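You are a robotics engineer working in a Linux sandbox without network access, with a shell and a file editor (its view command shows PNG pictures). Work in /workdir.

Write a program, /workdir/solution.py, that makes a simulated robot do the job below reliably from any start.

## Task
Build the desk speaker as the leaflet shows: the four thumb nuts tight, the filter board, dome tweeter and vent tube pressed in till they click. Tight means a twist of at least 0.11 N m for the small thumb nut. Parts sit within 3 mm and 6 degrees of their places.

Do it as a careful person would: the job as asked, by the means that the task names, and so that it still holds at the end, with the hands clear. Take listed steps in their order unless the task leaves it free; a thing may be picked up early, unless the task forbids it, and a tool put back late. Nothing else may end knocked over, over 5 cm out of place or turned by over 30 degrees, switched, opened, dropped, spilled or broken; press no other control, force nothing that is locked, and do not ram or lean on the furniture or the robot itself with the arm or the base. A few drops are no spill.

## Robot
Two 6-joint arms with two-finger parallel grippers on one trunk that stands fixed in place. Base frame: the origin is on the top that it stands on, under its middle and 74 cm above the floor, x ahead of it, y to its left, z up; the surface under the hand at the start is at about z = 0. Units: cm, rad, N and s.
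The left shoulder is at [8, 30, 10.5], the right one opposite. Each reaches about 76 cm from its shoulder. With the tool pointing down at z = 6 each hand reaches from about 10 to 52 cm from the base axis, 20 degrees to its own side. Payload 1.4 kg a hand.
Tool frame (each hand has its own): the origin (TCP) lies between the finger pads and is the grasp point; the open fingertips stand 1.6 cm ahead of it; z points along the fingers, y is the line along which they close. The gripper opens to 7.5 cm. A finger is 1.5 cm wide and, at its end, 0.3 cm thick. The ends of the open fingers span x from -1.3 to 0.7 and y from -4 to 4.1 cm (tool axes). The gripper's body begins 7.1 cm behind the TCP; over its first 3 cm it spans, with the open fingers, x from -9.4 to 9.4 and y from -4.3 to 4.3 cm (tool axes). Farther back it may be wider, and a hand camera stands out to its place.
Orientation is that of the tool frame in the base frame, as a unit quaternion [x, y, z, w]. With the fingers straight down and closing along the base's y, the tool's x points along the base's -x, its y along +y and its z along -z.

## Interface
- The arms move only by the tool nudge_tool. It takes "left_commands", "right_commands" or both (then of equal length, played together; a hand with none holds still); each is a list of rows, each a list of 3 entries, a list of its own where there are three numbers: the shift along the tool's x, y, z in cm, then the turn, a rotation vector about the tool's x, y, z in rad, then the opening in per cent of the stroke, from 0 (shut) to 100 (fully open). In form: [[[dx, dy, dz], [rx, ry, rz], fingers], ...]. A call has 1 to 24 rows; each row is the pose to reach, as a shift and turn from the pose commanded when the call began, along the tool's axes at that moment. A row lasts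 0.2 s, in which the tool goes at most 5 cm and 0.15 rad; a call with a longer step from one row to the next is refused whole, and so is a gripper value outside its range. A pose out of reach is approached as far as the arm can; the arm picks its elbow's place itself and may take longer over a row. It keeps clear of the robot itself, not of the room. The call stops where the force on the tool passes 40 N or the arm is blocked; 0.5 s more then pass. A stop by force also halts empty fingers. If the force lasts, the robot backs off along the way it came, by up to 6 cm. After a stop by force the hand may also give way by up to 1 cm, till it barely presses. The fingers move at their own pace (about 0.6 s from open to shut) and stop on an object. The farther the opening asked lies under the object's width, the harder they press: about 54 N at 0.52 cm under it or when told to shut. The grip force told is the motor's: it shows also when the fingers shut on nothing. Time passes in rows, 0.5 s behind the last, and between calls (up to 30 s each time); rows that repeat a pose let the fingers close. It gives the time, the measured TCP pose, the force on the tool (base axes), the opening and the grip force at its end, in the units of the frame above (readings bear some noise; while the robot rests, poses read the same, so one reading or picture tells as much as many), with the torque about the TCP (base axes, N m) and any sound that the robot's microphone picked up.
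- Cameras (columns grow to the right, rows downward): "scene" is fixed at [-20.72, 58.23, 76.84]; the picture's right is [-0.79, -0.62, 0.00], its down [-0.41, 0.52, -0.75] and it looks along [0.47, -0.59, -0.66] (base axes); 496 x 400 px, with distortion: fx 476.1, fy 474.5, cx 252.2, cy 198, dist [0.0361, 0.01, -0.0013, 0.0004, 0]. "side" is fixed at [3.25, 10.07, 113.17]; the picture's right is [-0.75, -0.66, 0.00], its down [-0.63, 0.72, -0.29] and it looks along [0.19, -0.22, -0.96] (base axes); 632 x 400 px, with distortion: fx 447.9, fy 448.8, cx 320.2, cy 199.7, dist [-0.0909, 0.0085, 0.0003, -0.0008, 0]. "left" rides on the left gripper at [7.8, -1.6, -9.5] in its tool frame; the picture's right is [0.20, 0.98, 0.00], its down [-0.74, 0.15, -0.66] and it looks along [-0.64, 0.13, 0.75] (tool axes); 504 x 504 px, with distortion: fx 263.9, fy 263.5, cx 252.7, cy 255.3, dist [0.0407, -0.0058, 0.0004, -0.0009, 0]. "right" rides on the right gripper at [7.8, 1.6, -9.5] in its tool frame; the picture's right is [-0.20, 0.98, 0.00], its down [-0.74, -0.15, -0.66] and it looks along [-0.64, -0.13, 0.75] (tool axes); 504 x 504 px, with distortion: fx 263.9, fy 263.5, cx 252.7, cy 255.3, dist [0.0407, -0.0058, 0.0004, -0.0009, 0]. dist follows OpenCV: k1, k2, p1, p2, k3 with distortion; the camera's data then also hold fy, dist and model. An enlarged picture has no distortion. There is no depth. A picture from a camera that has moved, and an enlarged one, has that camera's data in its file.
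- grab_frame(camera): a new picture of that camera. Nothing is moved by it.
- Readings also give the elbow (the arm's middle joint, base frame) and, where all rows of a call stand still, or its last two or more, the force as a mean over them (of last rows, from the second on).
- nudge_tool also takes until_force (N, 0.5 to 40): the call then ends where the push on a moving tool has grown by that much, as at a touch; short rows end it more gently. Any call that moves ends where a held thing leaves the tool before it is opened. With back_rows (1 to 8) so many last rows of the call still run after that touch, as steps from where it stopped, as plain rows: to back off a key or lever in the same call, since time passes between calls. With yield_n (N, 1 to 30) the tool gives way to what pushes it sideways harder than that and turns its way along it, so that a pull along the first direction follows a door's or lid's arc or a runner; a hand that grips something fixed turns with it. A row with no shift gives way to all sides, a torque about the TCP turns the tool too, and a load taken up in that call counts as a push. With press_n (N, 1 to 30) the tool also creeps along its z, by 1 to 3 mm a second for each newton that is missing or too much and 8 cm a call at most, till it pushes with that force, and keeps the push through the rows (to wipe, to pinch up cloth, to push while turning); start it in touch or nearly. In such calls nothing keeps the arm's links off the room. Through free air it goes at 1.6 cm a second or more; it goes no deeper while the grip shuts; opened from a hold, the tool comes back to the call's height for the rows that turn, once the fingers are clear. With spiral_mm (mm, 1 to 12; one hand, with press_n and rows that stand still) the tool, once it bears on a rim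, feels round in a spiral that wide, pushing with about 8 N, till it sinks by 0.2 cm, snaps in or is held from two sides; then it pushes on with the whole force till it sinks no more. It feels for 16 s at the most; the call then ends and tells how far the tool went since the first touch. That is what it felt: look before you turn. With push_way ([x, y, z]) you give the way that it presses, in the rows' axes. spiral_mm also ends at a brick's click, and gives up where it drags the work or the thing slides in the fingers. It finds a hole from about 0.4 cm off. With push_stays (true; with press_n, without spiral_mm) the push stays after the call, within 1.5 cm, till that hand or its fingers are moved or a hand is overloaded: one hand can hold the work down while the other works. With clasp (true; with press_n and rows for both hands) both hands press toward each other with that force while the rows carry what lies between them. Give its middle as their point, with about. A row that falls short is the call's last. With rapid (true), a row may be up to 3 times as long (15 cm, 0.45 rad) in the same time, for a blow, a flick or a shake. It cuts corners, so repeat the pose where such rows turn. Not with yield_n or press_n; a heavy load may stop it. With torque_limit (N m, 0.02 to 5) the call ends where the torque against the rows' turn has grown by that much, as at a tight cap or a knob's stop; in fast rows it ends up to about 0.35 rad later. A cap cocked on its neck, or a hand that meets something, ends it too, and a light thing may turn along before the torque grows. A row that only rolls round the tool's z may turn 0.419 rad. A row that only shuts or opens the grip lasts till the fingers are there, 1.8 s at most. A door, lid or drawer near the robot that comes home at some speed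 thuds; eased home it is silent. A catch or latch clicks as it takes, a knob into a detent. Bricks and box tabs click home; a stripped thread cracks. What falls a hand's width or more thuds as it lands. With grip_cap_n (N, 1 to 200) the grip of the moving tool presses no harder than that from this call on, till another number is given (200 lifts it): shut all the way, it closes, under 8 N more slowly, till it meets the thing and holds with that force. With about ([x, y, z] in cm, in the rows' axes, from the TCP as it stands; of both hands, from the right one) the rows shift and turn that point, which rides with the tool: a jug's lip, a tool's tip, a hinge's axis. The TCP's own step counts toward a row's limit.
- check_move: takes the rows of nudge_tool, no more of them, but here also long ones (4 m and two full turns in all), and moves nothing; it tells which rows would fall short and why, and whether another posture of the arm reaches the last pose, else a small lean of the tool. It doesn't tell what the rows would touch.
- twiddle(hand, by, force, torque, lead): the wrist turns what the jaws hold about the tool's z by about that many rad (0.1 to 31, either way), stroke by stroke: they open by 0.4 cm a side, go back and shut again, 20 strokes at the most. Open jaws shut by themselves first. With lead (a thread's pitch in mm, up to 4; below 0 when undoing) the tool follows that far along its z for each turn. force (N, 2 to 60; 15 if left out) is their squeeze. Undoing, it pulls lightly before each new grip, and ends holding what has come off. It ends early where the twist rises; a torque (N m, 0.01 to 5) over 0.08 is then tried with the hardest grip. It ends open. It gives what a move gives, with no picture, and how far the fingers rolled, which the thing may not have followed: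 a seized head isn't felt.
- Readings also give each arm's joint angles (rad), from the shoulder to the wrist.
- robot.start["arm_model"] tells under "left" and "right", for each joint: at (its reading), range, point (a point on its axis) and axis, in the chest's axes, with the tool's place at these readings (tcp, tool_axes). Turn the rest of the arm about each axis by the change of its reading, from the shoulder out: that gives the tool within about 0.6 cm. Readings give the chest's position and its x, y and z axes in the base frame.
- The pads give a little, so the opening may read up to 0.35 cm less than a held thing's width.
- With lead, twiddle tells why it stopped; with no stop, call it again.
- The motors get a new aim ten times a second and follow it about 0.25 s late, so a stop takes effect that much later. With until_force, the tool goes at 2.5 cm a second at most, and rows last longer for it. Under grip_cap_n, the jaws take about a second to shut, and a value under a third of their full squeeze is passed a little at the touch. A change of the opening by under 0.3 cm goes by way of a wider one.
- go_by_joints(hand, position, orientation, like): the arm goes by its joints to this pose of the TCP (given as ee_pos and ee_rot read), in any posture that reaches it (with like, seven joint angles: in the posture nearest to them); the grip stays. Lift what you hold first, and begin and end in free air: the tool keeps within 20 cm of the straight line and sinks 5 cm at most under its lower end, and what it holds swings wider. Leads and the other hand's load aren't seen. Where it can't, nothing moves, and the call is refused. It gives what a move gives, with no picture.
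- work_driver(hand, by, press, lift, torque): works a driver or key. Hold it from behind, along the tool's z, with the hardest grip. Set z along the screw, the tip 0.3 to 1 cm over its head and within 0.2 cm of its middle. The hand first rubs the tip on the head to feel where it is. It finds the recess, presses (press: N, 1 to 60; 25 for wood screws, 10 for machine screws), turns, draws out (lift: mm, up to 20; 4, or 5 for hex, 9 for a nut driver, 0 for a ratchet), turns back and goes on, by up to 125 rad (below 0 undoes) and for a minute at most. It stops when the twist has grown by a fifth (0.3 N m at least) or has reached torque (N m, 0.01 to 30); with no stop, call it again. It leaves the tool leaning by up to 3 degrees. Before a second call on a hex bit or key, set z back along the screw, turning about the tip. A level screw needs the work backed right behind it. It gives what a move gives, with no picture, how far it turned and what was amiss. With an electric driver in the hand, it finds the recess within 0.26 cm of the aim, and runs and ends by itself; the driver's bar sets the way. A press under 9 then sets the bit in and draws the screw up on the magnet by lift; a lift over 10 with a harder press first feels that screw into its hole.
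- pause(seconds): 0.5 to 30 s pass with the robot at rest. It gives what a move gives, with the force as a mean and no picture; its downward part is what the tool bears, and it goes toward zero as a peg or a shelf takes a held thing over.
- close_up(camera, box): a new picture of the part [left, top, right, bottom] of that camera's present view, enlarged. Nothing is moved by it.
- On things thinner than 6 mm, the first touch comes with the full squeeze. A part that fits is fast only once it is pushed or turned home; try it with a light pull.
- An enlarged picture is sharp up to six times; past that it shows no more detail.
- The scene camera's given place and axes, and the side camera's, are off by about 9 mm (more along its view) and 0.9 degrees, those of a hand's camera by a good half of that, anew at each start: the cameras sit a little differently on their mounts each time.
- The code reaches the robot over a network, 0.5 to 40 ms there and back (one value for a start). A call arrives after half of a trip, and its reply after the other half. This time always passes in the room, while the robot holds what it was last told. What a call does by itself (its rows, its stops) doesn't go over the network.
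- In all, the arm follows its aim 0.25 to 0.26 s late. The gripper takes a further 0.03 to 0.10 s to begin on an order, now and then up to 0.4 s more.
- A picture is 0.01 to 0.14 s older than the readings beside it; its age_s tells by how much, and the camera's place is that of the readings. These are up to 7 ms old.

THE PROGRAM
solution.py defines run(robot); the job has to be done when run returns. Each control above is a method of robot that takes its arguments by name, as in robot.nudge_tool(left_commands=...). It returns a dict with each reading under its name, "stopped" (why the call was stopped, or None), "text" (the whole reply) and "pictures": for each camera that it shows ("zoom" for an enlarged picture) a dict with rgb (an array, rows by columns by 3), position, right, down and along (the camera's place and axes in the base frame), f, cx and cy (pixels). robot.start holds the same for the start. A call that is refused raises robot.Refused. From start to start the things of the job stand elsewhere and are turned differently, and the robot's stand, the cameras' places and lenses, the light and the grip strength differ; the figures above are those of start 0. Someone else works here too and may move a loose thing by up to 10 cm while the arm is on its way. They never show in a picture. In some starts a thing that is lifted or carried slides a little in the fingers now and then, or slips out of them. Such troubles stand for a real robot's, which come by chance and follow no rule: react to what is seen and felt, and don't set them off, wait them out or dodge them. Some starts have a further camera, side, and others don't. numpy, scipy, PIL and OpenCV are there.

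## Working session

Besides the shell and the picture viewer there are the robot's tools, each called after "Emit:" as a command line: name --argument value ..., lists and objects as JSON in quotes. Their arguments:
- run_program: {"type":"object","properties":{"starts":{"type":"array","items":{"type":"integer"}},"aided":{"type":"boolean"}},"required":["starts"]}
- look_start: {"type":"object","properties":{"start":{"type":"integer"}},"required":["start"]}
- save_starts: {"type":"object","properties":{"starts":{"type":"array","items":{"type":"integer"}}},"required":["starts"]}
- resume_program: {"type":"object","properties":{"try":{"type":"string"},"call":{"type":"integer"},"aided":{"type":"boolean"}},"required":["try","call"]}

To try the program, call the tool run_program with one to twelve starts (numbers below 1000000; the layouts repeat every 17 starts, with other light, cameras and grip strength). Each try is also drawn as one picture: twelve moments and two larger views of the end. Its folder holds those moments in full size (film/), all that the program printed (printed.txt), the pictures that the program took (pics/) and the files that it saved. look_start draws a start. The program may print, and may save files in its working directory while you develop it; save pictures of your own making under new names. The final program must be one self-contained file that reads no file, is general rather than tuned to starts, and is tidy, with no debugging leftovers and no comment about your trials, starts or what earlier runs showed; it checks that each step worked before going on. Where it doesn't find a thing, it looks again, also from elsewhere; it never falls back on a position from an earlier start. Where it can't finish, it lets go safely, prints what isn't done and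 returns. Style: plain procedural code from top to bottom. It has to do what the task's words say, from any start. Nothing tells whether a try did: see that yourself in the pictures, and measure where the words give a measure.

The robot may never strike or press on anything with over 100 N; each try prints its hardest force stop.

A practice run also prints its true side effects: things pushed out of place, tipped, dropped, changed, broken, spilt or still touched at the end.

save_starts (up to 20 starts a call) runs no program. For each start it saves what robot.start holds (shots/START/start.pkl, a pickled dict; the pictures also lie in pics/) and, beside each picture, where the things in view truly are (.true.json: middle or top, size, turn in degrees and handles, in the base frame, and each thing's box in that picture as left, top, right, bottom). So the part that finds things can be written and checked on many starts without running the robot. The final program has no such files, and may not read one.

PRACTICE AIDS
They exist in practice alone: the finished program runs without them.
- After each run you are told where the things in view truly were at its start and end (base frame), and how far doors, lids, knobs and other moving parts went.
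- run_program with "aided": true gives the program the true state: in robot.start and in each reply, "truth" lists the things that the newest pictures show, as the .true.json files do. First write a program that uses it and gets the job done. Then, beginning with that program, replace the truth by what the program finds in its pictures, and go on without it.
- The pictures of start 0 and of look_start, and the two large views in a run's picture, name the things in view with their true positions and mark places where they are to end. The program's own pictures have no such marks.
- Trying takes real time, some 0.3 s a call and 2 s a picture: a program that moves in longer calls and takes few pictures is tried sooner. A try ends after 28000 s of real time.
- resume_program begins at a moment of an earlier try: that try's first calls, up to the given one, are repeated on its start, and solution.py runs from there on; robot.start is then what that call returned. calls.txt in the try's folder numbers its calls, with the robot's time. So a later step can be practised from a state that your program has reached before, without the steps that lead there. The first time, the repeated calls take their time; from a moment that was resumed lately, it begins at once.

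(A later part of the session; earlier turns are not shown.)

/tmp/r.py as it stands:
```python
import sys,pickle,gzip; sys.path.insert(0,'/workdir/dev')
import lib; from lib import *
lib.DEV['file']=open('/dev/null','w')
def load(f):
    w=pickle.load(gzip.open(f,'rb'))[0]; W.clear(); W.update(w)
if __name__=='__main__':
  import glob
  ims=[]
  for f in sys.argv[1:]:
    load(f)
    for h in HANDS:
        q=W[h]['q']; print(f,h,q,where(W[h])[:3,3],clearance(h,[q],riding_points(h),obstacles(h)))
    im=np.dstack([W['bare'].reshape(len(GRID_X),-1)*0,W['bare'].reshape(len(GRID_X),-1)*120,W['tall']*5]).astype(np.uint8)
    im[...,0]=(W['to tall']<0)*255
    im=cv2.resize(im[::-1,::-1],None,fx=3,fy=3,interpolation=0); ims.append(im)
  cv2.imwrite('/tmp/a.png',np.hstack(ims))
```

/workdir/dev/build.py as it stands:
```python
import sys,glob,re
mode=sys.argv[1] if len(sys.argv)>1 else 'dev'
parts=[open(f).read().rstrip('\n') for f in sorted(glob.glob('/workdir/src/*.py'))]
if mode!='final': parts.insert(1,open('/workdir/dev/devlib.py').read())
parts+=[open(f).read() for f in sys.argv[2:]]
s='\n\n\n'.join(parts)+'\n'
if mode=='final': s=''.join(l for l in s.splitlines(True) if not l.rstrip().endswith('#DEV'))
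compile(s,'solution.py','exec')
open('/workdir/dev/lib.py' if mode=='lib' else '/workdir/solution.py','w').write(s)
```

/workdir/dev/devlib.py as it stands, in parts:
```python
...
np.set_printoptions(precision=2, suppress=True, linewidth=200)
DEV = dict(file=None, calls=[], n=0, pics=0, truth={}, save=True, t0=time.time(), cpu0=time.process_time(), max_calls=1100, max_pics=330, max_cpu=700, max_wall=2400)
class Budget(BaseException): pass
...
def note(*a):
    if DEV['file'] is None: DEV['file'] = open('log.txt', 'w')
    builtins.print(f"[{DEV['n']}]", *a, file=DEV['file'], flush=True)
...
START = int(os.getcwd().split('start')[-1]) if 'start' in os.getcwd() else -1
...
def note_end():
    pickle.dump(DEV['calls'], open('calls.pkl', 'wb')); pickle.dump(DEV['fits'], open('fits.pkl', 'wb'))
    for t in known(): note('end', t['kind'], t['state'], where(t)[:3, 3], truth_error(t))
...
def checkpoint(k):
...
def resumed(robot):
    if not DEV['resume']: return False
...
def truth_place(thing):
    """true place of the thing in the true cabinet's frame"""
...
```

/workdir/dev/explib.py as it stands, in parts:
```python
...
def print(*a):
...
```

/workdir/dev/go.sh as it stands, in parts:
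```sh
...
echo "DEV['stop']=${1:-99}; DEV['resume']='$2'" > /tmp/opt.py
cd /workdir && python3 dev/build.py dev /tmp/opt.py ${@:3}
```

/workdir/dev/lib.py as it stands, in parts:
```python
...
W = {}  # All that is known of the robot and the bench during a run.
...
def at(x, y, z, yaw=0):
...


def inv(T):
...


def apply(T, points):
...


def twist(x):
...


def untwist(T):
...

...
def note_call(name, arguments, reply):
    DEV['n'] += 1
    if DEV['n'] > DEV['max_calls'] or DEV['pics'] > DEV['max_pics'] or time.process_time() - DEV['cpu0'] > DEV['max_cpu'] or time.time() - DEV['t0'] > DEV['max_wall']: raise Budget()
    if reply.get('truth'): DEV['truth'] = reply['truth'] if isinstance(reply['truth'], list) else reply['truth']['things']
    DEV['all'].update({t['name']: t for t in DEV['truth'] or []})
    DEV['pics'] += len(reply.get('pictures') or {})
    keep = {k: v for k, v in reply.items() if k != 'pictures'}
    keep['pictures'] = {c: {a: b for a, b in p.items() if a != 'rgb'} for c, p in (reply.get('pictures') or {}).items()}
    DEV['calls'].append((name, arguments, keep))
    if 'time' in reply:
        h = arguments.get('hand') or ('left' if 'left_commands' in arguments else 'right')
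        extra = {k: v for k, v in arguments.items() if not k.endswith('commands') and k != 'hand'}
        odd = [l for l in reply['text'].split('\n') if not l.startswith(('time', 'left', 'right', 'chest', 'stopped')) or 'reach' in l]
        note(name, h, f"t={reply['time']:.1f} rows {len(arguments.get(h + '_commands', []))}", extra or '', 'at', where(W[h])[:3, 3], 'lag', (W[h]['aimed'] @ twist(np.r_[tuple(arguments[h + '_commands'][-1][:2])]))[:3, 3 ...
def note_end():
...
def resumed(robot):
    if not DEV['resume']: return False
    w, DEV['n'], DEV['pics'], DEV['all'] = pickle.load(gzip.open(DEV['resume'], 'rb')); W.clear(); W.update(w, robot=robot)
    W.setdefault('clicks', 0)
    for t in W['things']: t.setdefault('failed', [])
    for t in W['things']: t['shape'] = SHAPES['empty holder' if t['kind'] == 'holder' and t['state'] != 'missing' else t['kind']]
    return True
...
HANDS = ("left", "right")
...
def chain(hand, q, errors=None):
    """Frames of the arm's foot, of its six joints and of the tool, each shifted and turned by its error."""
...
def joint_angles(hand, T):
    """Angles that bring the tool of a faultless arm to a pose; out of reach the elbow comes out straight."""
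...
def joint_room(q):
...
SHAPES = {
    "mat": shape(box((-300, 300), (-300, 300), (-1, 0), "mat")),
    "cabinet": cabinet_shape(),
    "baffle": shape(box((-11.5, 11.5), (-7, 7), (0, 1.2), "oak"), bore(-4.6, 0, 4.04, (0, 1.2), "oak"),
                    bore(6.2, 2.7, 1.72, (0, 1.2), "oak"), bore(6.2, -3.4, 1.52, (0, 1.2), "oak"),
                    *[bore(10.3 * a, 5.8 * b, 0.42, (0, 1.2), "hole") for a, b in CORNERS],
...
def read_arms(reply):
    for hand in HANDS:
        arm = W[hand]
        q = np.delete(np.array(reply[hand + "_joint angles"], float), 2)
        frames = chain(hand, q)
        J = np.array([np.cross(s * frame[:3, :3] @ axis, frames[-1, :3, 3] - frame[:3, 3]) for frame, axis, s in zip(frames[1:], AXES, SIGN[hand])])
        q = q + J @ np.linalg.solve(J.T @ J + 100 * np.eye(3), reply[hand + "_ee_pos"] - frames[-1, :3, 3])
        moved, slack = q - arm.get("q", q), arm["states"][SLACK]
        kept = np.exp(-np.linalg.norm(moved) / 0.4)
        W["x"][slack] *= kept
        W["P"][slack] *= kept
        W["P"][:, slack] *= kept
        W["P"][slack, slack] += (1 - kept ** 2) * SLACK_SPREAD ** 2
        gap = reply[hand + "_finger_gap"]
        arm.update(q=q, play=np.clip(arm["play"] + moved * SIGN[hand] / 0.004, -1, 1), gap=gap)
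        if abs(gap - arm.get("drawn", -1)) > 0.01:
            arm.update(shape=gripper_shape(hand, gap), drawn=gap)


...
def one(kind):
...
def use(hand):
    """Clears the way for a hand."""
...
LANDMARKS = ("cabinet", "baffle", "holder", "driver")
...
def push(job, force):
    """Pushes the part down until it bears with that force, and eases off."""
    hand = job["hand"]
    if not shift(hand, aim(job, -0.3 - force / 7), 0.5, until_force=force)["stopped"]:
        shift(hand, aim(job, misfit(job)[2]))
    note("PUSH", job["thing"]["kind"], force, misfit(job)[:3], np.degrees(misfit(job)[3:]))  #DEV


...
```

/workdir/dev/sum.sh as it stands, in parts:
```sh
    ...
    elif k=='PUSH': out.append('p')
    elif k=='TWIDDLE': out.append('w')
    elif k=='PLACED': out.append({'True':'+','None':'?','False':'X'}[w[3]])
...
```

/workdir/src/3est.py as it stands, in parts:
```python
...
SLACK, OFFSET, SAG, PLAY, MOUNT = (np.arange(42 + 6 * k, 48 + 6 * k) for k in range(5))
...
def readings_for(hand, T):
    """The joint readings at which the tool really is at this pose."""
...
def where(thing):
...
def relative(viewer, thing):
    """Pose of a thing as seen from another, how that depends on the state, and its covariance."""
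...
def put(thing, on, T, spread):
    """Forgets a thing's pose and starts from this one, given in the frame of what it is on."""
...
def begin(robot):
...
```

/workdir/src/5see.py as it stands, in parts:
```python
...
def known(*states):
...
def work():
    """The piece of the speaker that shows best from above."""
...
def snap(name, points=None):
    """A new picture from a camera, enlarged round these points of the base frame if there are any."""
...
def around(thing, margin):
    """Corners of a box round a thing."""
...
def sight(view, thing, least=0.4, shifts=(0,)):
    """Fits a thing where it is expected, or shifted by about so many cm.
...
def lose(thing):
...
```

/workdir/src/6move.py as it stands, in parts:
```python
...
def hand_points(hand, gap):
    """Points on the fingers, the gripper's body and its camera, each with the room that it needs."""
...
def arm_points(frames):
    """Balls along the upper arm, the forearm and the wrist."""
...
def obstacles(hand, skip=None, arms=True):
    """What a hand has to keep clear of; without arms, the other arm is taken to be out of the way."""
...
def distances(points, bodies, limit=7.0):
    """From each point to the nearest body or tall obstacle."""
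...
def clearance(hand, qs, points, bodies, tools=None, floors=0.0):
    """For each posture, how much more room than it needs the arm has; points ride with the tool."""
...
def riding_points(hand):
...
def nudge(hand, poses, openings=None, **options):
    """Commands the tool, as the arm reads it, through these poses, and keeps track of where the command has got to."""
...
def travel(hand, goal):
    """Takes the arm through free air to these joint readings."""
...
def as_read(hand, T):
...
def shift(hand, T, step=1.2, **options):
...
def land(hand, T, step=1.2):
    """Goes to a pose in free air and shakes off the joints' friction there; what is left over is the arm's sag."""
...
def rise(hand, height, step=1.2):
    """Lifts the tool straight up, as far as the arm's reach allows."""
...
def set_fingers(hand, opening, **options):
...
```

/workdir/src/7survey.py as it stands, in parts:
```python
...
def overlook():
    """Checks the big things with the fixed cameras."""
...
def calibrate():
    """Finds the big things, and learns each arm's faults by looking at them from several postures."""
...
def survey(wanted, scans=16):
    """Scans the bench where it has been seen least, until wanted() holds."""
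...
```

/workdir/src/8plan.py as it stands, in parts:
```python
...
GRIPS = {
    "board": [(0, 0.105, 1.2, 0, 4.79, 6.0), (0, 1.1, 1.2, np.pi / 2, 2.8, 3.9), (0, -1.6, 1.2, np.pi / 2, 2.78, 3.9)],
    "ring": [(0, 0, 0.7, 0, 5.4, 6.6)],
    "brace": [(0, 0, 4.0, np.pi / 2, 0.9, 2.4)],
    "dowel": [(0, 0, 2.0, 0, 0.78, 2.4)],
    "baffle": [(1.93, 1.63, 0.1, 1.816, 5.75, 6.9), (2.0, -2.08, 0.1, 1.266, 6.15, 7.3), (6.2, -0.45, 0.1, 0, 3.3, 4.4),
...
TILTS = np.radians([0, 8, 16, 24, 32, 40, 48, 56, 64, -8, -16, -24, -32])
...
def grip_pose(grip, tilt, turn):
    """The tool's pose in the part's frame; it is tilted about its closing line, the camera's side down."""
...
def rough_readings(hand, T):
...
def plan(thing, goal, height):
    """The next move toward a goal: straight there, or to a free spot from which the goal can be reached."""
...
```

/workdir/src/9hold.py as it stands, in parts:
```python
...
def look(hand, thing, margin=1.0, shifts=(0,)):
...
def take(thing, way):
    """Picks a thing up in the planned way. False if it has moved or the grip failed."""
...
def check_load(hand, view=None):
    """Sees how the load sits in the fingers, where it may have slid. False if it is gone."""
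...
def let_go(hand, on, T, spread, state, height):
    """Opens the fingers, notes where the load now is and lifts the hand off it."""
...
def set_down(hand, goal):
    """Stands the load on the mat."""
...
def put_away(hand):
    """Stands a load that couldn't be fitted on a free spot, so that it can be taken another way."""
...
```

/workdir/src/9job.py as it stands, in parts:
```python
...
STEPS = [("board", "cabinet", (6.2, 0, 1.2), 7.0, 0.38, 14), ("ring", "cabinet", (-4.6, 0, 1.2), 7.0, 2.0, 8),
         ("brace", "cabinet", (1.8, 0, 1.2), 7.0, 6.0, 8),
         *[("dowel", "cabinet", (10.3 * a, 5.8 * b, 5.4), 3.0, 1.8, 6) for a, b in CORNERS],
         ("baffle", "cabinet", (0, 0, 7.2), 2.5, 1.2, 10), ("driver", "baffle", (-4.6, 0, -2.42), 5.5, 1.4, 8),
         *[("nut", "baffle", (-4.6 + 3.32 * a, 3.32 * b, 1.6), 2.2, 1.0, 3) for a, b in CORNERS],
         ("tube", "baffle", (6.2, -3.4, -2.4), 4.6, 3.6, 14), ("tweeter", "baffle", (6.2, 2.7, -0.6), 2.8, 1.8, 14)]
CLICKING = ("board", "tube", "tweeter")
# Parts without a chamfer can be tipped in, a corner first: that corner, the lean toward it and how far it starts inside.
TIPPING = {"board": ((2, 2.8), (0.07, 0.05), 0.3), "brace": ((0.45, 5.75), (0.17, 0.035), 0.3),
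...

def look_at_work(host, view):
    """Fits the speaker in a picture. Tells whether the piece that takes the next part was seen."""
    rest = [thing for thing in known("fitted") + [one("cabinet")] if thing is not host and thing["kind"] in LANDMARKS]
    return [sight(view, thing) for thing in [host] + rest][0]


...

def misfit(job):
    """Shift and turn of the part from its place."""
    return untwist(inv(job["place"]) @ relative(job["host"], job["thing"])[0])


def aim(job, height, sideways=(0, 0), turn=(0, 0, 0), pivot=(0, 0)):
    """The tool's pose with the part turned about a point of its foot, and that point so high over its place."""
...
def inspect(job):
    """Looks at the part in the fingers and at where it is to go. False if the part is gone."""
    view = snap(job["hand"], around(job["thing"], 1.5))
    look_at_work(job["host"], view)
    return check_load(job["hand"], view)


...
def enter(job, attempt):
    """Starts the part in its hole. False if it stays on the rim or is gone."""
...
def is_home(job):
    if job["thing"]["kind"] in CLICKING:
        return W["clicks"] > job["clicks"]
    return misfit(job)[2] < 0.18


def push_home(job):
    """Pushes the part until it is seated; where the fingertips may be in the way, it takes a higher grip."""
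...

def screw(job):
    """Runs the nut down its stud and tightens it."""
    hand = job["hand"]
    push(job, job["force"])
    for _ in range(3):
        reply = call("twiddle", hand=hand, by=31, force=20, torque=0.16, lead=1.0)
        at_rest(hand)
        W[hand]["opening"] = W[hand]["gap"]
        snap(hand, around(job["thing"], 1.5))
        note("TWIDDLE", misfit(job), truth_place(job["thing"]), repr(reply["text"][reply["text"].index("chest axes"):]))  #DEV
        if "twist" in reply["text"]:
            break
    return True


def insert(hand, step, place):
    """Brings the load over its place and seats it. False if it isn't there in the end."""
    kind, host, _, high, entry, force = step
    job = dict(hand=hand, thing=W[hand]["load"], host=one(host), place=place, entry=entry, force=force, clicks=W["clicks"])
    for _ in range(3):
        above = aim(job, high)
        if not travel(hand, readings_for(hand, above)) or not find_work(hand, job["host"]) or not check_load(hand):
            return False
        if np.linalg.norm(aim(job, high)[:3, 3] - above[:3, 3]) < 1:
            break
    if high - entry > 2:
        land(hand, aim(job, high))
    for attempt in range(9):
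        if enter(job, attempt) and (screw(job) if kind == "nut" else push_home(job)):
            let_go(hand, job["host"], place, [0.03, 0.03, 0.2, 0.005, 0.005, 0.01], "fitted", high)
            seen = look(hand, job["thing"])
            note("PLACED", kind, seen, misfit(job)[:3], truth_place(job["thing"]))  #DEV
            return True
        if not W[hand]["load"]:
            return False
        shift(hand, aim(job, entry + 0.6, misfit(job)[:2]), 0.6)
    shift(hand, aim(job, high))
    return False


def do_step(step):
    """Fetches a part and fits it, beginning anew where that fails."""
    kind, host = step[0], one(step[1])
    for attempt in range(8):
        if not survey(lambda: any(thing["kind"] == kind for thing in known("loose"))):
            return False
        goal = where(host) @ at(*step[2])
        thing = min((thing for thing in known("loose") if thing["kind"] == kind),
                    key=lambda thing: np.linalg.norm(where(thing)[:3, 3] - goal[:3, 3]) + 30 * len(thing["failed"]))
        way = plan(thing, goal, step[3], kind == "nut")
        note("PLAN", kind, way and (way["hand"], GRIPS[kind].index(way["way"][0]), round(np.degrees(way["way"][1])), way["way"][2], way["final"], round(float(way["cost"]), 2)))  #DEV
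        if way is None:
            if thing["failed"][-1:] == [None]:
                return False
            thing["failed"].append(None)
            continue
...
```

```bash
cd /workdir; python3 - <<'P'
def sub(f,a,b,new):
    s=open(f).read(); i=s.index(a); j=s.index(b,i) if b else len(s)
    open(f,'w').write(s[:i]+new+s[j:])
def rep(f,a,b):
    s=open(f).read(); assert s.count(a)==1,(f,a,s.count(a)); open(f,'w').write(s.replace(a,b))
f='src/9job.py'
rep(f,'3.32 * b, 1.6), 2.2, 1.0, 3)','3.32 * b, 2.1), 1.9, 0.5, 3)')
sub(f,'def look_at_work','def misfit','''def look_at_work(view, shifts=(0,)):
    """Fits the speaker in a picture, if need be where it has been moved to. Tells whether it was seen."""
    seen = sight(view, work(), 0.4, shifts)
    for thing in known("fitted") + [one("cabinet")]:
        if thing is not work() and thing["kind"] in LANDMARKS:
            sight(view, thing)
    return seen


def find_work(hand):
    """Makes sure of where the speaker stands."""
    return any(look_at_work(snap(name), (0.1, 1, 5)) for name in [hand] + [name for name in W["cameras"] if name not in HANDS])


''')
rep(f,'    look_at_work(job["host"], view)\n','    look_at_work(view)\n')
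rep(f,'return misfit(job)[2] < 0.18','return misfit(job)[2] < 0.3')
sub(f,'def screw(job)',None,'''def insert(hand, step, place):
    """Brings the load over its place and seats it. False if it isn't there in the end."""
    kind, host, _, high, entry, force = step
    job = dict(hand=hand, thing=W[hand]["load"], host=one(host), place=place, entry=entry, force=force, clicks=W["clicks"])
    for _ in range(3):
        above = aim(job, high)
        if not travel(hand, readings_for(hand, above)) or not find_work(hand) or not check_load(hand):
            return False
        if np.linalg.norm(aim(job, high)[:3, 3] - above[:3, 3]) < 1:
            break
    if high - entry > 2:
        land(hand, aim(job, high))
    for attempt in range(7):
        if enter(job, attempt) and push_home(job):
            let_go(hand, job["host"], place, [0.03, 0.03, 0.2, 0.005, 0.005, 0.01], "fitted", high)
            seen = look(hand, job["thing"])
            note("PLACED", kind, seen, misfit(job)[:3], truth_place(job["thing"]))  #DEV
            if seen is False and kind not in CLICKING:
                lose(job["thing"])
            return job["thing"]["state"] == "fitted"
        if not W[hand]["load"]:
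            return False
        shift(hand, aim(job, entry + 0.6, misfit(job)[:2]), 0.6)
    shift(hand, aim(job, high))
    return False


def nut_tool(turning, angle, height=0.0):
    """The tool's pose with its fingertips round a nut, just over the driver's rim, turned clockwise by an angle."""
    return where(one("baffle")) @ turning["seat"] @ at(0, 0, height, -angle) @ grip_pose((0, 0, 0.6, 0), turning["tilt"], 0)


def widest_swing(nut, seat):
    """The hand and tilt that can turn a nut farthest in one stroke, with the angles at which that begins and ends."""
    angles, offers = np.arange(96) * np.pi / 24, []
    for hand in HANDS:
        points, bodies = hand_points(hand, NUT_OPENING), obstacles(hand, nut, arms=False)
        for tilt in TILTS[np.abs(TILTS) < 0.6]:
            turning = dict(hand=hand, tilt=tilt, seat=seat, nut=nut)
            tools = np.array([nut_tool(turning, angle) for angle in angles[:48]])
            qs = np.array([rough_readings(hand, T) for T in tools])
            good = np.array([joint_room(q) > 0.06 for q in qs])
            if good.any():
                good[good] = clearance(hand, qs[good], points, bodies, tools[good]) > 0
            for arc in np.split(angles, np.nonzero(~np.tile(good, 2))[0]):
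                arc = arc[1:]
                entries = [a for a in arc if joint_room(rough_readings(hand, nut_tool(turning, a, 2.4))) > 0.04]
                if len(arc) > 4 and entries:
                    merit = len(arc) - 12 * abs(tilt) + (hand == W["working"]) - 8 * nut["failed"].count((hand, (None, tilt, 0)))
                    offers.append((merit, dict(turning, first=arc[0], last=arc[-1], angle=entries[len(entries) // 2])))
    return max(offers, key=lambda offer: offer[0])[1] if offers else None


def stroke(turning, first, last, grip):
    """Goes back with open fingers, grips the nut and turns it, pressing lightly. Returns the twist then felt, or None."""
    hand = turning["hand"]
    back, forth = (np.linspace(a, b, 2 + int(abs(b - a) / 0.42)) for a, b in ((turning["angle"], first), (first, last)))
    poses = [as_read(hand, nut_tool(turning, a)) for a in [*back, first]] + [as_read(hand, nut_tool(turning, a, -0.15)) for a in forth[1:]]
    reply = nudge(hand, [W[hand]["aimed"]] + poses[1:], [NUT_OPENING] * len(back) + [0] * len(forth), rapid=True, grip_cap_n=grip)
    turning["angle"] = last
    note("STROKE", f"{last - first:.2f}", grip, reply[hand + "_moment"], apply(inv(nut_tool(turning, last)) @ where(W[hand]), (0, 0, 1.6)))  #DEV
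    return reply[hand + "_moment"][2] if reply["whole"] and W[hand]["gap"] > 1.4 else None


def run_down(turning):
    """Spins a nut down with a light grip, then tightens it with a firm one; the fingers slip before the thread is harmed."""
    nut, first, last, firm = turning["nut"], turning["first"], turning["last"], 0
    for _ in range(90):
        if nut["to go"] > 0:
            felt = stroke(turning, first, last, 22)
            nut["to go"] -= last - first
        else:
            felt = stroke(turning, (first + last) / 2 - 0.3, (first + last) / 2 + 0.3, 42)
            firm += 1
            nut["tight"] = nut["tight"] + 1 if felt and felt > TIGHT else nut["tight"]
            nut["to go"] = 4 if firm % 3 == 0 and not nut["tight"] else 0
        if felt is None or nut["tight"] >= 2 or firm > 13:
            break


def tighten(nut, seat):
    """Screws down a nut that rests on its stud. True when it lies on the driver's rim and has been felt to be tight."""
    nut.update({"to go": THREAD, "tight": 0, "failed": []})
    for _ in range(4):
        turning = widest_swing(nut, seat)
        if turning is None:
            return False
        hand = turning["hand"]
        note("SWING", hand, turning["tilt"], turning["last"] - turning["first"])  #DEV
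        nut["failed"].append((hand, (None, turning["tilt"], 0)))
        use(hand)
        W[hand]["opening"] = NUT_OPENING
        if not travel(hand, readings_for(hand, nut_tool(turning, turning["angle"], 2.4))) or not find_work(hand):
            continue
        if look(hand, nut, 1.5) is False:
            lose(nut)
            return False
        for height in (1.6, 0.1):
            land(hand, nut_tool(turning, turning["angle"], height))
            view = snap(hand, around(nut, 1.5))
            look_at_work(view)
            sight(view, nut)
        run_down(turning)
        set_fingers(hand, NUT_OPENING, grip_cap_n=200)
        rise(hand, 2.4)
        put(nut, one("baffle"), seat, [0.03, 0.03, 0.3, 0.005, 0.005, 0.01])
        view = snap(hand, around(nut, 2.0))
        look_at_work(view)
        sight(view, nut)
        raised = (inv(seat) @ relative(one("baffle"), nut)[0])[2, 3]
        note("TIGHTENED", nut["tight"], raised, truth_place(nut))  #DEV
        if nut["tight"] >= 2 and raised < 0.3:
            return True
        nut.update({"to go": max(nut["to go"], THREAD * raised / 0.5), "tight": 0})
    return False


def do_step(step):
    """Fetches a part and fits it, beginning anew where that fails."""
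    kind, host = step[0], one(step[1])
    overlook()
    for _ in range(12):
        if not survey(lambda: host["state"] != "missing" and any(thing["kind"] == kind for thing in known("loose"))):
            return False
        goal = where(host) @ at(*step[2])
        for thing in sorted((thing for thing in known("loose") if thing["kind"] == kind),
                            key=lambda thing: np.linalg.norm(where(thing)[:3, 3] - goal[:3, 3]) + 15 * len(thing["failed"])):
            way = plan(thing, goal, step[3])
            note("PLAN", kind, way and (way["hand"], GRIPS[kind].index(way["way"][0]), round(np.degrees(way["way"][1])), way["way"][2], way["final"], round(float(way["cost"]), 2)))  #DEV
            if way:
                break
        else:
            return False
        hand, place = way["hand"], inv(where(host)) @ way["goal"]
        if take(thing, way) and (insert(hand, step, place) if way["final"] else set_down(hand, way["goal"])):
            if way["final"] and (kind != "nut" or tighten(thing, at(*step[2]) @ at(0, 0, -0.5))):
                return True
            if thing["state"] == "fitted":
                return False
        elif W[hand]["load"] and not put_away(hand):
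            return False
    return False


def get_ready(robot):
    """Calibrates and finds the parts. A thing moved meanwhile would pass for a fault of the arms, so then it starts over."""
    for _ in range(3):
        begin(robot)
        calibrate()
        if not W["disturbed"]:
            break
    survey(lambda: not known("missing"), 8)


def clear_hands():
    """Puts down whatever is still held and lifts the hands away."""
    for hand in HANDS:
        if W[hand]["load"] and not put_away(hand):
            print("The", W[hand]["load"]["kind"], "is still in the", hand, "hand: there is no safe place for it within reach.")
    use(None)


def run(robot):
    done = 0
    try:
        if resumed(robot): done = W["step"]  #DEV
        if not DEV["resume"]: get_ready(robot)  #DEV
        get_ready(robot)  #FINAL
        while done < len(STEPS) and do_step(STEPS[done]):  #FINAL
        while done < min(len(STEPS), DEV["stop"]) and (done in DEV["skip"].get(START, ()) or checkpoint(done) or do_step(STEPS[done]) or go_on(done)):  #DEV
            done += 1
        clear_hands()
    except (robot.Refused, np.linalg.LinAlgError) as error:
        print("Stopped:", error)
        note("FAILED", "exception", __import__("traceback").format_exc())  #DEV
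        clear_hands()
    finally:  #DEV
        note_end()  #DEV
    print("The speaker is built." if done == len(STEPS) else "Not done: " + ", ".join(step[0] for step in STEPS[done:]) + ".")
''')
rep(f,'# Parts without a chamfer','''# For the nuts: the fingers' opening between strokes, the turn in rad down to the seat, and the twist in N m that has to be felt.
NUT_OPENING, THREAD, TIGHT = 3.8, 38.5, 0.2
# Parts without a chamfer''')
s=open('dev/build.py').read()
s=s.replace("if mode=='final': s=''.join(l for l in s.splitlines(True) if not l.rstrip().endswith('#DEV'))",
"s=''.join(l for l in s.splitlines(True) if not l.rstrip().endswith('#DEV' if mode=='final' else '#FINAL')).replace('  #FINAL','')")
open('dev/build.py','w').write(s)
open('dev/devlib.py','a').write('''def go_on(k):
    note('FAILED', k, STEPS[k][0]); return STEPS[k][0] not in ('baffle', 'driver') and not W['left']['load'] and not W['right']['load']
''')
s=open('dev/devlib.py').read().replace("max_calls=1100, max_pics=330, max_cpu=700, max_wall=2400","max_calls=1300, max_pics=420, max_cpu=700, max_wall=2700")
open('dev/devlib.py','w').write(s)
s=open('dev/sum.sh').read().replace("elif k=='TWIDDLE': out.append('w')","elif k=='SWING': out.append(f'[{w[2][0]}{float(w[3])*57.3:.0f} {float(w[4]):.1f}]')\n    elif k=='STROKE' and w[3]=='42': out.append('t')\n    elif k=='TIGHTENED': out.append('T' if int(w[2])>=2 and float(w[3])<.3 else '(loose)')\n    elif k=='explore': out.append('*')\n    elif k=='pause': out.append('BEGIN ')")
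open('dev/sum.sh','w').write(s)
P
python3 dev/build.py lib; python3 dev/build.py final; sed -i 's/,k==.nut.)/)/g' /tmp/p.py; grep -n "plan(" /tmp/p.py | cut -c1-200; grep -n "begin(" /tmp/*.py | cut -c1-100
```

```text
28:        goal=where(one('cabinet'))@at(x,y,z); p=plan(th,goal,h); s=k[:3]+':'
30:            s+=f"{p['hand'][0]}{np.degrees(p['way'][1]):.0f}>"; put(th,None,p['goal'],[.01]*6); p=plan(th,goal,h)
/tmp/e.py:26:    begin(L[0]); k=0
/tmp/m1.py:2:    begin(robot)
/tmp/p.py:9:    r=R(); r.start=pickle.load(open(f'/workdir/shots/{n}/start.pkl','rb')); begin(r)
/tmp/s.py:6:    begin(types.SimpleNamespace(start=st)); note('START',n)
```

```bash
cd /workdir; python3 - <<'P'
def rep(f,a,b):
    s=open(f).read(); assert s.count(a)==1,(f,a,s.count(a)); open(f,'w').write(s.replace(a,b))
rep('src/9job.py','''stroke(turning, first, last, 22)''','''stroke(turning, first, min(last, first + nut["to go"] + 0.5), 22)''')
P
python3 dev/build.py lib
cat > dev/fake.py <<'P'
# A kinematic stand-in for smoke tests: no physics, sightings always succeed without changing anything.
import sys,pickle,gzip,time; sys.path.insert(0,'/workdir/dev')
import lib; from lib import *
lib.DEV['file']=sys.stdout; lib.DEV['save']=False; lib.DEV['max_pics']=lib.DEV['max_calls']=10**6
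class Fake:
    class Refused(Exception): pass
    def __init__(s,start): s.start=start; s.t=0; s.C={}; s.gap={}; s.rows=0
    def sync(s):
        for h in HANDS: s.C[h]=chain(h,W[h]['q'])[-1]; s.gap[h]=W[h]['gap']; W[h]['aimed']=s.C[h].copy()
    def reply(s,text=''):
        r=dict(time=s.t,text='time\n'+text,stopped=None,pictures={})
        for h in HANDS:
            r.update({h+'_ee_pos':s.C[h][:3,3],h+'_joint angles':np.insert(joint_angles(h,s.C[h]),2,0),h+'_finger_gap':s.gap[h],h+'_grasp_force':0,h+'_ft_force':[0,0,0],h+'_moment':[0,0,.3]})
        return r
    def pause(s,seconds):
        if not s.C:
            for h in HANDS: s.C[h]=chain(h,np.delete(np.array(s.start[h+'_joint angles'],float),2))[-1]; s.gap[h]=7.5
        return s.reply()
    def nudge_tool(s,left_commands=None,right_commands=None,**o):
        h='left' if left_commands else 'right'; rows=left_commands or right_commands; assert len(rows)<=24
        prev=np.eye(4); k=3 if o.get('rapid') else 1
        for r in rows:
            T=twist(np.r_[r[0],r[1]]); d=untwist(inv(prev)@T); prev=T; assert 0<=r[2]<=100
            assert np.linalg.norm(d[:3])<=5*k and np.linalg.norm(d[3:])<=.15*k,d
            q=joint_angles(h,s.C[h]@T)
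            if joint_room(q)<-0.01: print('!!! beyond limits',h,q)
        s.C[h]=s.C[h]@T; s.t+=.2*len(rows)+.5; s.gap[h]=r[2]*.075 or s.width
        return s.reply('heard: snap' if 'until_force' in o else '')
    width=1.7
def blind():
    lib.snap=lambda *a:dict(); lib.sight=lambda *a,**k:True; lib.observe=lambda *a:None
    lib.check_load=lambda *a:True
    _take=lib.take
    def take(thing,way): W['robot'].width=way['width']-.1; return _take(thing,way)
    lib.take=take
def from_ck(f):
    w=pickle.load(gzip.open(f,'rb'))[0]; W.clear(); W.update(w); W.setdefault('disturbed',False); W['robot']=Fake(None); W['robot'].sync(); blind()
    for t in W['things']: t['shape']=SHAPES['empty holder' if t['kind']=='holder' and t['state']!='missing' else t['kind']]; t['failed']=[]
P
cat > /tmp/t1.py <<'P'
import sys; sys.path.insert(0,'/workdir/dev')
from fake import *
for s in sys.argv[1:]:
    from_ck(f'/workdir/runs/012_start{s}/ck0.pkl'); lib.DEV['file']=open(f'/tmp/fake{s}.txt','w'); out=[]
    for k,step in enumerate(STEPS):
        t=time.time(); ok=lib.do_step(step); out.append(f"{step[0][:3]}{'' if ok else '!!'}{time.time()-t:.0f}")
    lib.clear_hands(); print(s,*out,W['robot'].t,flush=True)
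P
(timeout 550 python3 /tmp/t1.py 8 10 3 > /tmp/o1.txt 2>&1 &) ; timeout 550 python3 /tmp/t1.py 12 1 0; sleep 5; cat /tmp/o1.txt; grep -h "explore\|no route\|SWING" /tmp/fake*.txt | cut -c1-100 | head -70
```

```text
The board is still in the right hand: there is no safe place for it within reach.
12 boa!!14 rin32 bra0 dow1 dow0 dow1 dow!!14 baf22 dri0 nut1 nut2 nut1 nut1 tub0 twe0 576.3999999999997
The nut is still in the right hand: there is no safe place for it within reach.
1 boa!!4 rin0 bra0 dow!!16 dow!!11 dow!!12 dow!!13 baf13 dri1 nut1 nut1 nut1 nut!!13 tub26 twe0 487.9999999999995
0 boa0 rin0 bra0 dow0 dow0 dow!!12 dow!!71 baf34 dri!!10 nut!!7 nut!!11 nut!!9 nut!!6 tub!!3 twe4 209.00000000000014
8 boa1 rin0 bra0 dow0 dow0 dow0 dow0 baf1 dri1 nut2 nut1 nut2 nut2 tub0 twe20 674.199999999999
10 boa1 rin1 bra0 dow0 dow1 dow1 dow!!4 baf1 dri0 nut2 nut2 nut2 nut2 tub1 twe0 677.8999999999993
3 boa0 rin1 bra0 dow0 dow0 dow0 dow1 baf0 dri1 nut2 nut2 nut2 nut2 tub0 twe0 649.2999999999995
[523] explore None
[523] travel right [ 1.04  0.37  1.37  1.37  1.57 -0.09] no route
[523] explore None
[523] travel right [-0.52  0.35  1.63  1.13  1.6   1.58] no route
[523] explore None
[523] travel right [ 1.33  0.04  1.45  1.3   1.63 -0.77] no route
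[523] explore None
[523] travel right [ 1.33  0.33  1.19  1.32  1.63 -1.17] no route
[523] explore None
[523] travel right [1.21 0.45 0.92 1.16 1.6  0.02] no route
[523] explore None
[523] travel right [1.21 0.12 1.23 1.25 1.6  0.02] no route
[523] explore None
[523] travel right [ 1.21 -0.05  1.46  1.28  1.6   0.02] no route
[523] explore None
[523] travel right [-0.17  0.04  1.45  1.3   1.63 -0.77] no route
[523] explore None
[523] travel right [-0.47  0.33  1.19  1.32  1.63 -1.17] no route
[523] explore None
[523] travel right [-1.63 -0.02  1.72  1.32  1.61 -1.73] no route
[523] explore None
[523] travel right [-0.17  0.33  1.19  1.32  1.63 -1.17] no route
[523] explore None
[523] travel right [ 1.37 -0.02  1.72  1.32  1.61 -1.73] no route
[523] explore None
[523] travel right [-0.29  0.45  0.92  1.16  1.6   0.02] no route
[523] explore None
[523] travel right [-1.79 -0.23  1.94  1.39  1.6   0.02] no route
[523] explore None
[523] travel right [-0.69 -0.18  1.46  1.2   1.6   0.02] no route
[523] explore None
[523] travel right [-0.34 -0.18  1.46  1.2   1.6   0.02] no route
[523] explore None
[523] travel right [ 0.01 -0.18  1.46  1.2   1.6   0.02] no route
[523] explore None
[523] travel right [0.01 0.05 1.26 1.19 1.6  0.02] no route
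[523] explore None
[523] travel right [0.21 0.05 1.26 1.19 1.6  0.02] no route
[523] explore None
[523] travel right [0.51 0.05 1.26 1.19 1.6  0.02] no route
[537] explore None
[537] travel right [1.12 0.59 1.1  1.27 1.57 0.01] no route
[537] explore None
[537] travel right [-1.13  0.27  1.73  1.11  1.61  1.76] no route
[537] explore None
[537] travel right [ 0.89  0.45  1.56  1.09  1.57 -0.4 ] no route
[537] explore None
[537] travel right [-1.13  0.27  1.73  1.11  1.61  1.76] no route
[537] explore None
[537] travel right [-0.71 -0.24  2.34  1.02  1.61  0.35] no route
[537] explore None
[537] travel right [-1.13  0.27  1.73  1.11  1.61  1.76] no route
[537] explore None
[537] travel right [0.72 0.32 1.75 1.04 1.56 1.52] no route
[537] explore None
[537] travel right [-1.13  0.27  1.73  1.11  1.61  1.76] no route
[537] explore None
[537] travel right [-0.08  0.74  1.1   1.14  1.58 -0.07] no route
[537] explore None
[537] travel right [-1.13  0.27  1.73  1.11  1.61  1.76] no route
[537] explore None
[537] travel right [ 0.49  0.83  0.81  1.33  1.58 -0.02] no route
[537] explore None
[537] travel right [-1.13  0.27  1.73  1.11  1.61  1.76] no route
[542] explore 13
[289] explore 9
[294] explore None
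[294] travel left [ 0.16  0.4   1.35  1.28  1.57 -0.02] no route
[294] explore None
[294] travel left [-0.71  0.13  1.91  1.08  1.47 -1.22] no route
```

```bash
cd /workdir; cat >> dev/fake.py <<'P'
def why(hand,q,points=None,bodies=None):
    points=riding_points(hand) if points is None else points; bodies=bodies or obstacles(hand)
    fr=chain(hand,q+W['x'][W[hand]['states'][OFFSET]]); rid=np.c_[apply(fr[-1],points[:,:3]),points[:,3]]; balls=arm_points(fr); out=[]
    for nm,p,l in(('tool',rid,3),('arm',balls,7)):
        d=distances(p,[],l)-p[:,3]; out.append((d.min(),nm,'tall',p[d.argmin(),:3].round(0)))
        d=p[:,2]-p[:,3]; out.append((d.min(),nm,'floor',p[d.argmin(),:3].round(0)))
        T0=W['to tall']; W['to tall']=T0*0+99
        for k,b in enumerate(bodies):
            d=distances(p,[b],l)-p[:,3]; out.append((d.min(),nm,next((n for n,s in SHAPES.items() if len(s['points'])==len(b[0]['points'])),k),p[d.argmin(),:3].round(0)))
        W['to tall']=T0
    return [(round(float(o[0]),1),)+o[1:] for o in sorted(out,key=lambda o:o[0])[:2]]
class Stop(BaseException): pass
def stop_at_no_route():
    _route=lib.route
    def route(hand,goal):
        p=_route(hand,goal)
        if p is None:
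            q=W[hand]['q']; print('NO ROUTE',hand,W[hand]['load'] and W[hand]['load']['kind'],where(W[hand])[:3,3].round(0),q,'->',where(dict(hand=hand,q=goal))[:3,3].round(0),goal); print('  start',why(hand,q)); print('  goal',why(hand,goal))
            pickle.dump(({a:b for a,b in W.items() if a!='robot'},hand,goal),open(f'/tmp/noroute{lib.START}.pkl','wb')); raise Stop
        return p
    lib.route=route
P
cat > /tmp/t2.py <<'P'
import sys; sys.path.insert(0,'/workdir/dev')
from fake import *
stop_at_no_route()
for s in sys.argv[1:]:
    from_ck(f'/workdir/runs/012_start{s}/ck0.pkl'); lib.DEV['file']=open(f'/tmp/fake{s}.txt','w'); out=[]; lib.START=s
    try:
      for k,step in enumerate(STEPS):
        t=time.time(); ok=lib.do_step(step); out.append(f"{step[0][:3]}{'' if ok else '!!'}{time.time()-t:.0f}")
    except Stop: pass
    print(s,*out,W['robot'].t,flush=True)
P
timeout 550 python3 /tmp/t2.py 12 1 0 8 4 5 7; python3 /tmp/r.py runs/012_start{12,1,0}/ck0.pkl >/dev/null
```

```text
NO ROUTE right board [ 50. -21.   7.] [0.23 0.65 1.17 1.17 1.78 1.07] -> [28. 13. 11.] [ 1.1   0.86  0.64  1.36  1.47 -0.25]
  start [(2.0, 'arm', 'tall', array([ 17., -28.,  22.])), (2.0, 'arm', 0, array([ 17., -28.,  22.]))]
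  goal [(1.4, 'tool', 'cabinet', array([25., 12.,  7.])), (2.0, 'arm', 'tall', array([ 12., -18.,  20.]))]
12 12.600000000000003
NO ROUTE left dowel [51. 28.  8.] [ 0.1   0.76  0.96  1.4   1.45 -1.2 ] -> [42. 24. 12.] [ 0.16  0.4   1.35  1.28  1.57 -0.02]
  start [(0.2, 'tool', 'tall', array([57., 21., 16.])), (2.0, 'arm', 'tall', array([18., 29., 21.]))]
  goal [(0.7, 'tool', 'cabinet', array([42., 24.,  8.])), (2.0, 'arm', 'tall', array([14., 29., 24.]))]
1 boa!!4 rin0 bra0 110.4
NO ROUTE right dowel [ 53. -25.   8.] [ 0.21  0.8   0.89  1.41  1.59 -1.61] -> [24. -2. 12.] [ 1.04  0.37  1.37  1.37  1.57 -0.09]
  start [(0.2, 'tool', 'tall', array([ 56., -21.,  14.])), (2.0, 'arm', 'tall', array([ 19., -27.,  21.]))]
  goal [(0.8, 'tool', 'cabinet', array([23., -2.,  8.])), (2.0, 'arm', 'tall', array([ 10., -23.,  24.]))]
0 boa0 rin0 bra0 dow0 dow0 145.70000000000005
NO ROUTE left None [30. 18. 13.] [ 0.48  0.16  1.65  1.33  1.58 -0.06] -> [48. 24.  6.] [ 0.24  0.73  1.11  1.31  1.58 -1.08]
  start [(1.5, 'tool', 'holder', array([31., 20., 10.])), (1.8, 'tool', 'baffle', array([32., 20., 10.]))]
  goal [(0.4, 'tool', 'tall', array([55., 21., 11.])), (0.6, 'tool', 'tweeter', array([51., 24.,  3.]))]
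8 boa1 rin0 bra0 dow0 dow0 dow0 dow0 baf0 dri0 nut1 nut1 nut1 nut1 tub0 644.799999999999
4 boa0 rin1 bra0 dow1 dow0 dow0 dow!!4 baf0 dri0 nut1 nut1 nut1 nut1 tub0 twe0 687.3999999999988
5 boa0 rin0 bra0 dow0 dow1 dow0 dow!!4 baf0 dri0 nut1 nut1 nut1 nut1 tub0 twe0 717.4999999999993
7 boa1 rin0 bra0 dow0 dow0 dow0 dow0 baf0 dri0 nut1 nut1 nut1 nut1 tub0 twe0 653.4999999999987
```

```bash
cd /workdir; wc -l src/*; ls dev; ls runs | tail -30
```

```text
   61 src/0head.py
   47 src/1arm.py
  133 src/2shapes.py
  121 src/3est.py
  182 src/4fit.py
  290 src/5see.py
  254 src/6move.py
   88 src/7survey.py
  141 src/8plan.py
  133 src/9hold.py
  303 src/9job.py
 1753 total
all.py
build.py
cal.pkl
data.py
devlib.py
e1.py
e2.py
e3.py
est.py
explib.py
fake.py
go.sh
kin.py
lib.py
mod.py
mont.py
sum.sh
truth.py
v
views.pkl
vis.py
006_start11
006_start4
006_start6
007_start0
007_start13
007_start4
007_start9
008_start3
009_start3
010_start0
010_start11
010_start14
010_start3
010_start4
010_start6
011_start6
012_start0
012_start1
012_start10
012_start12
012_start14
012_start3
012_start4
012_start5
012_start7
012_start8
013_start11
013_start5
013_start6
013_start7
```

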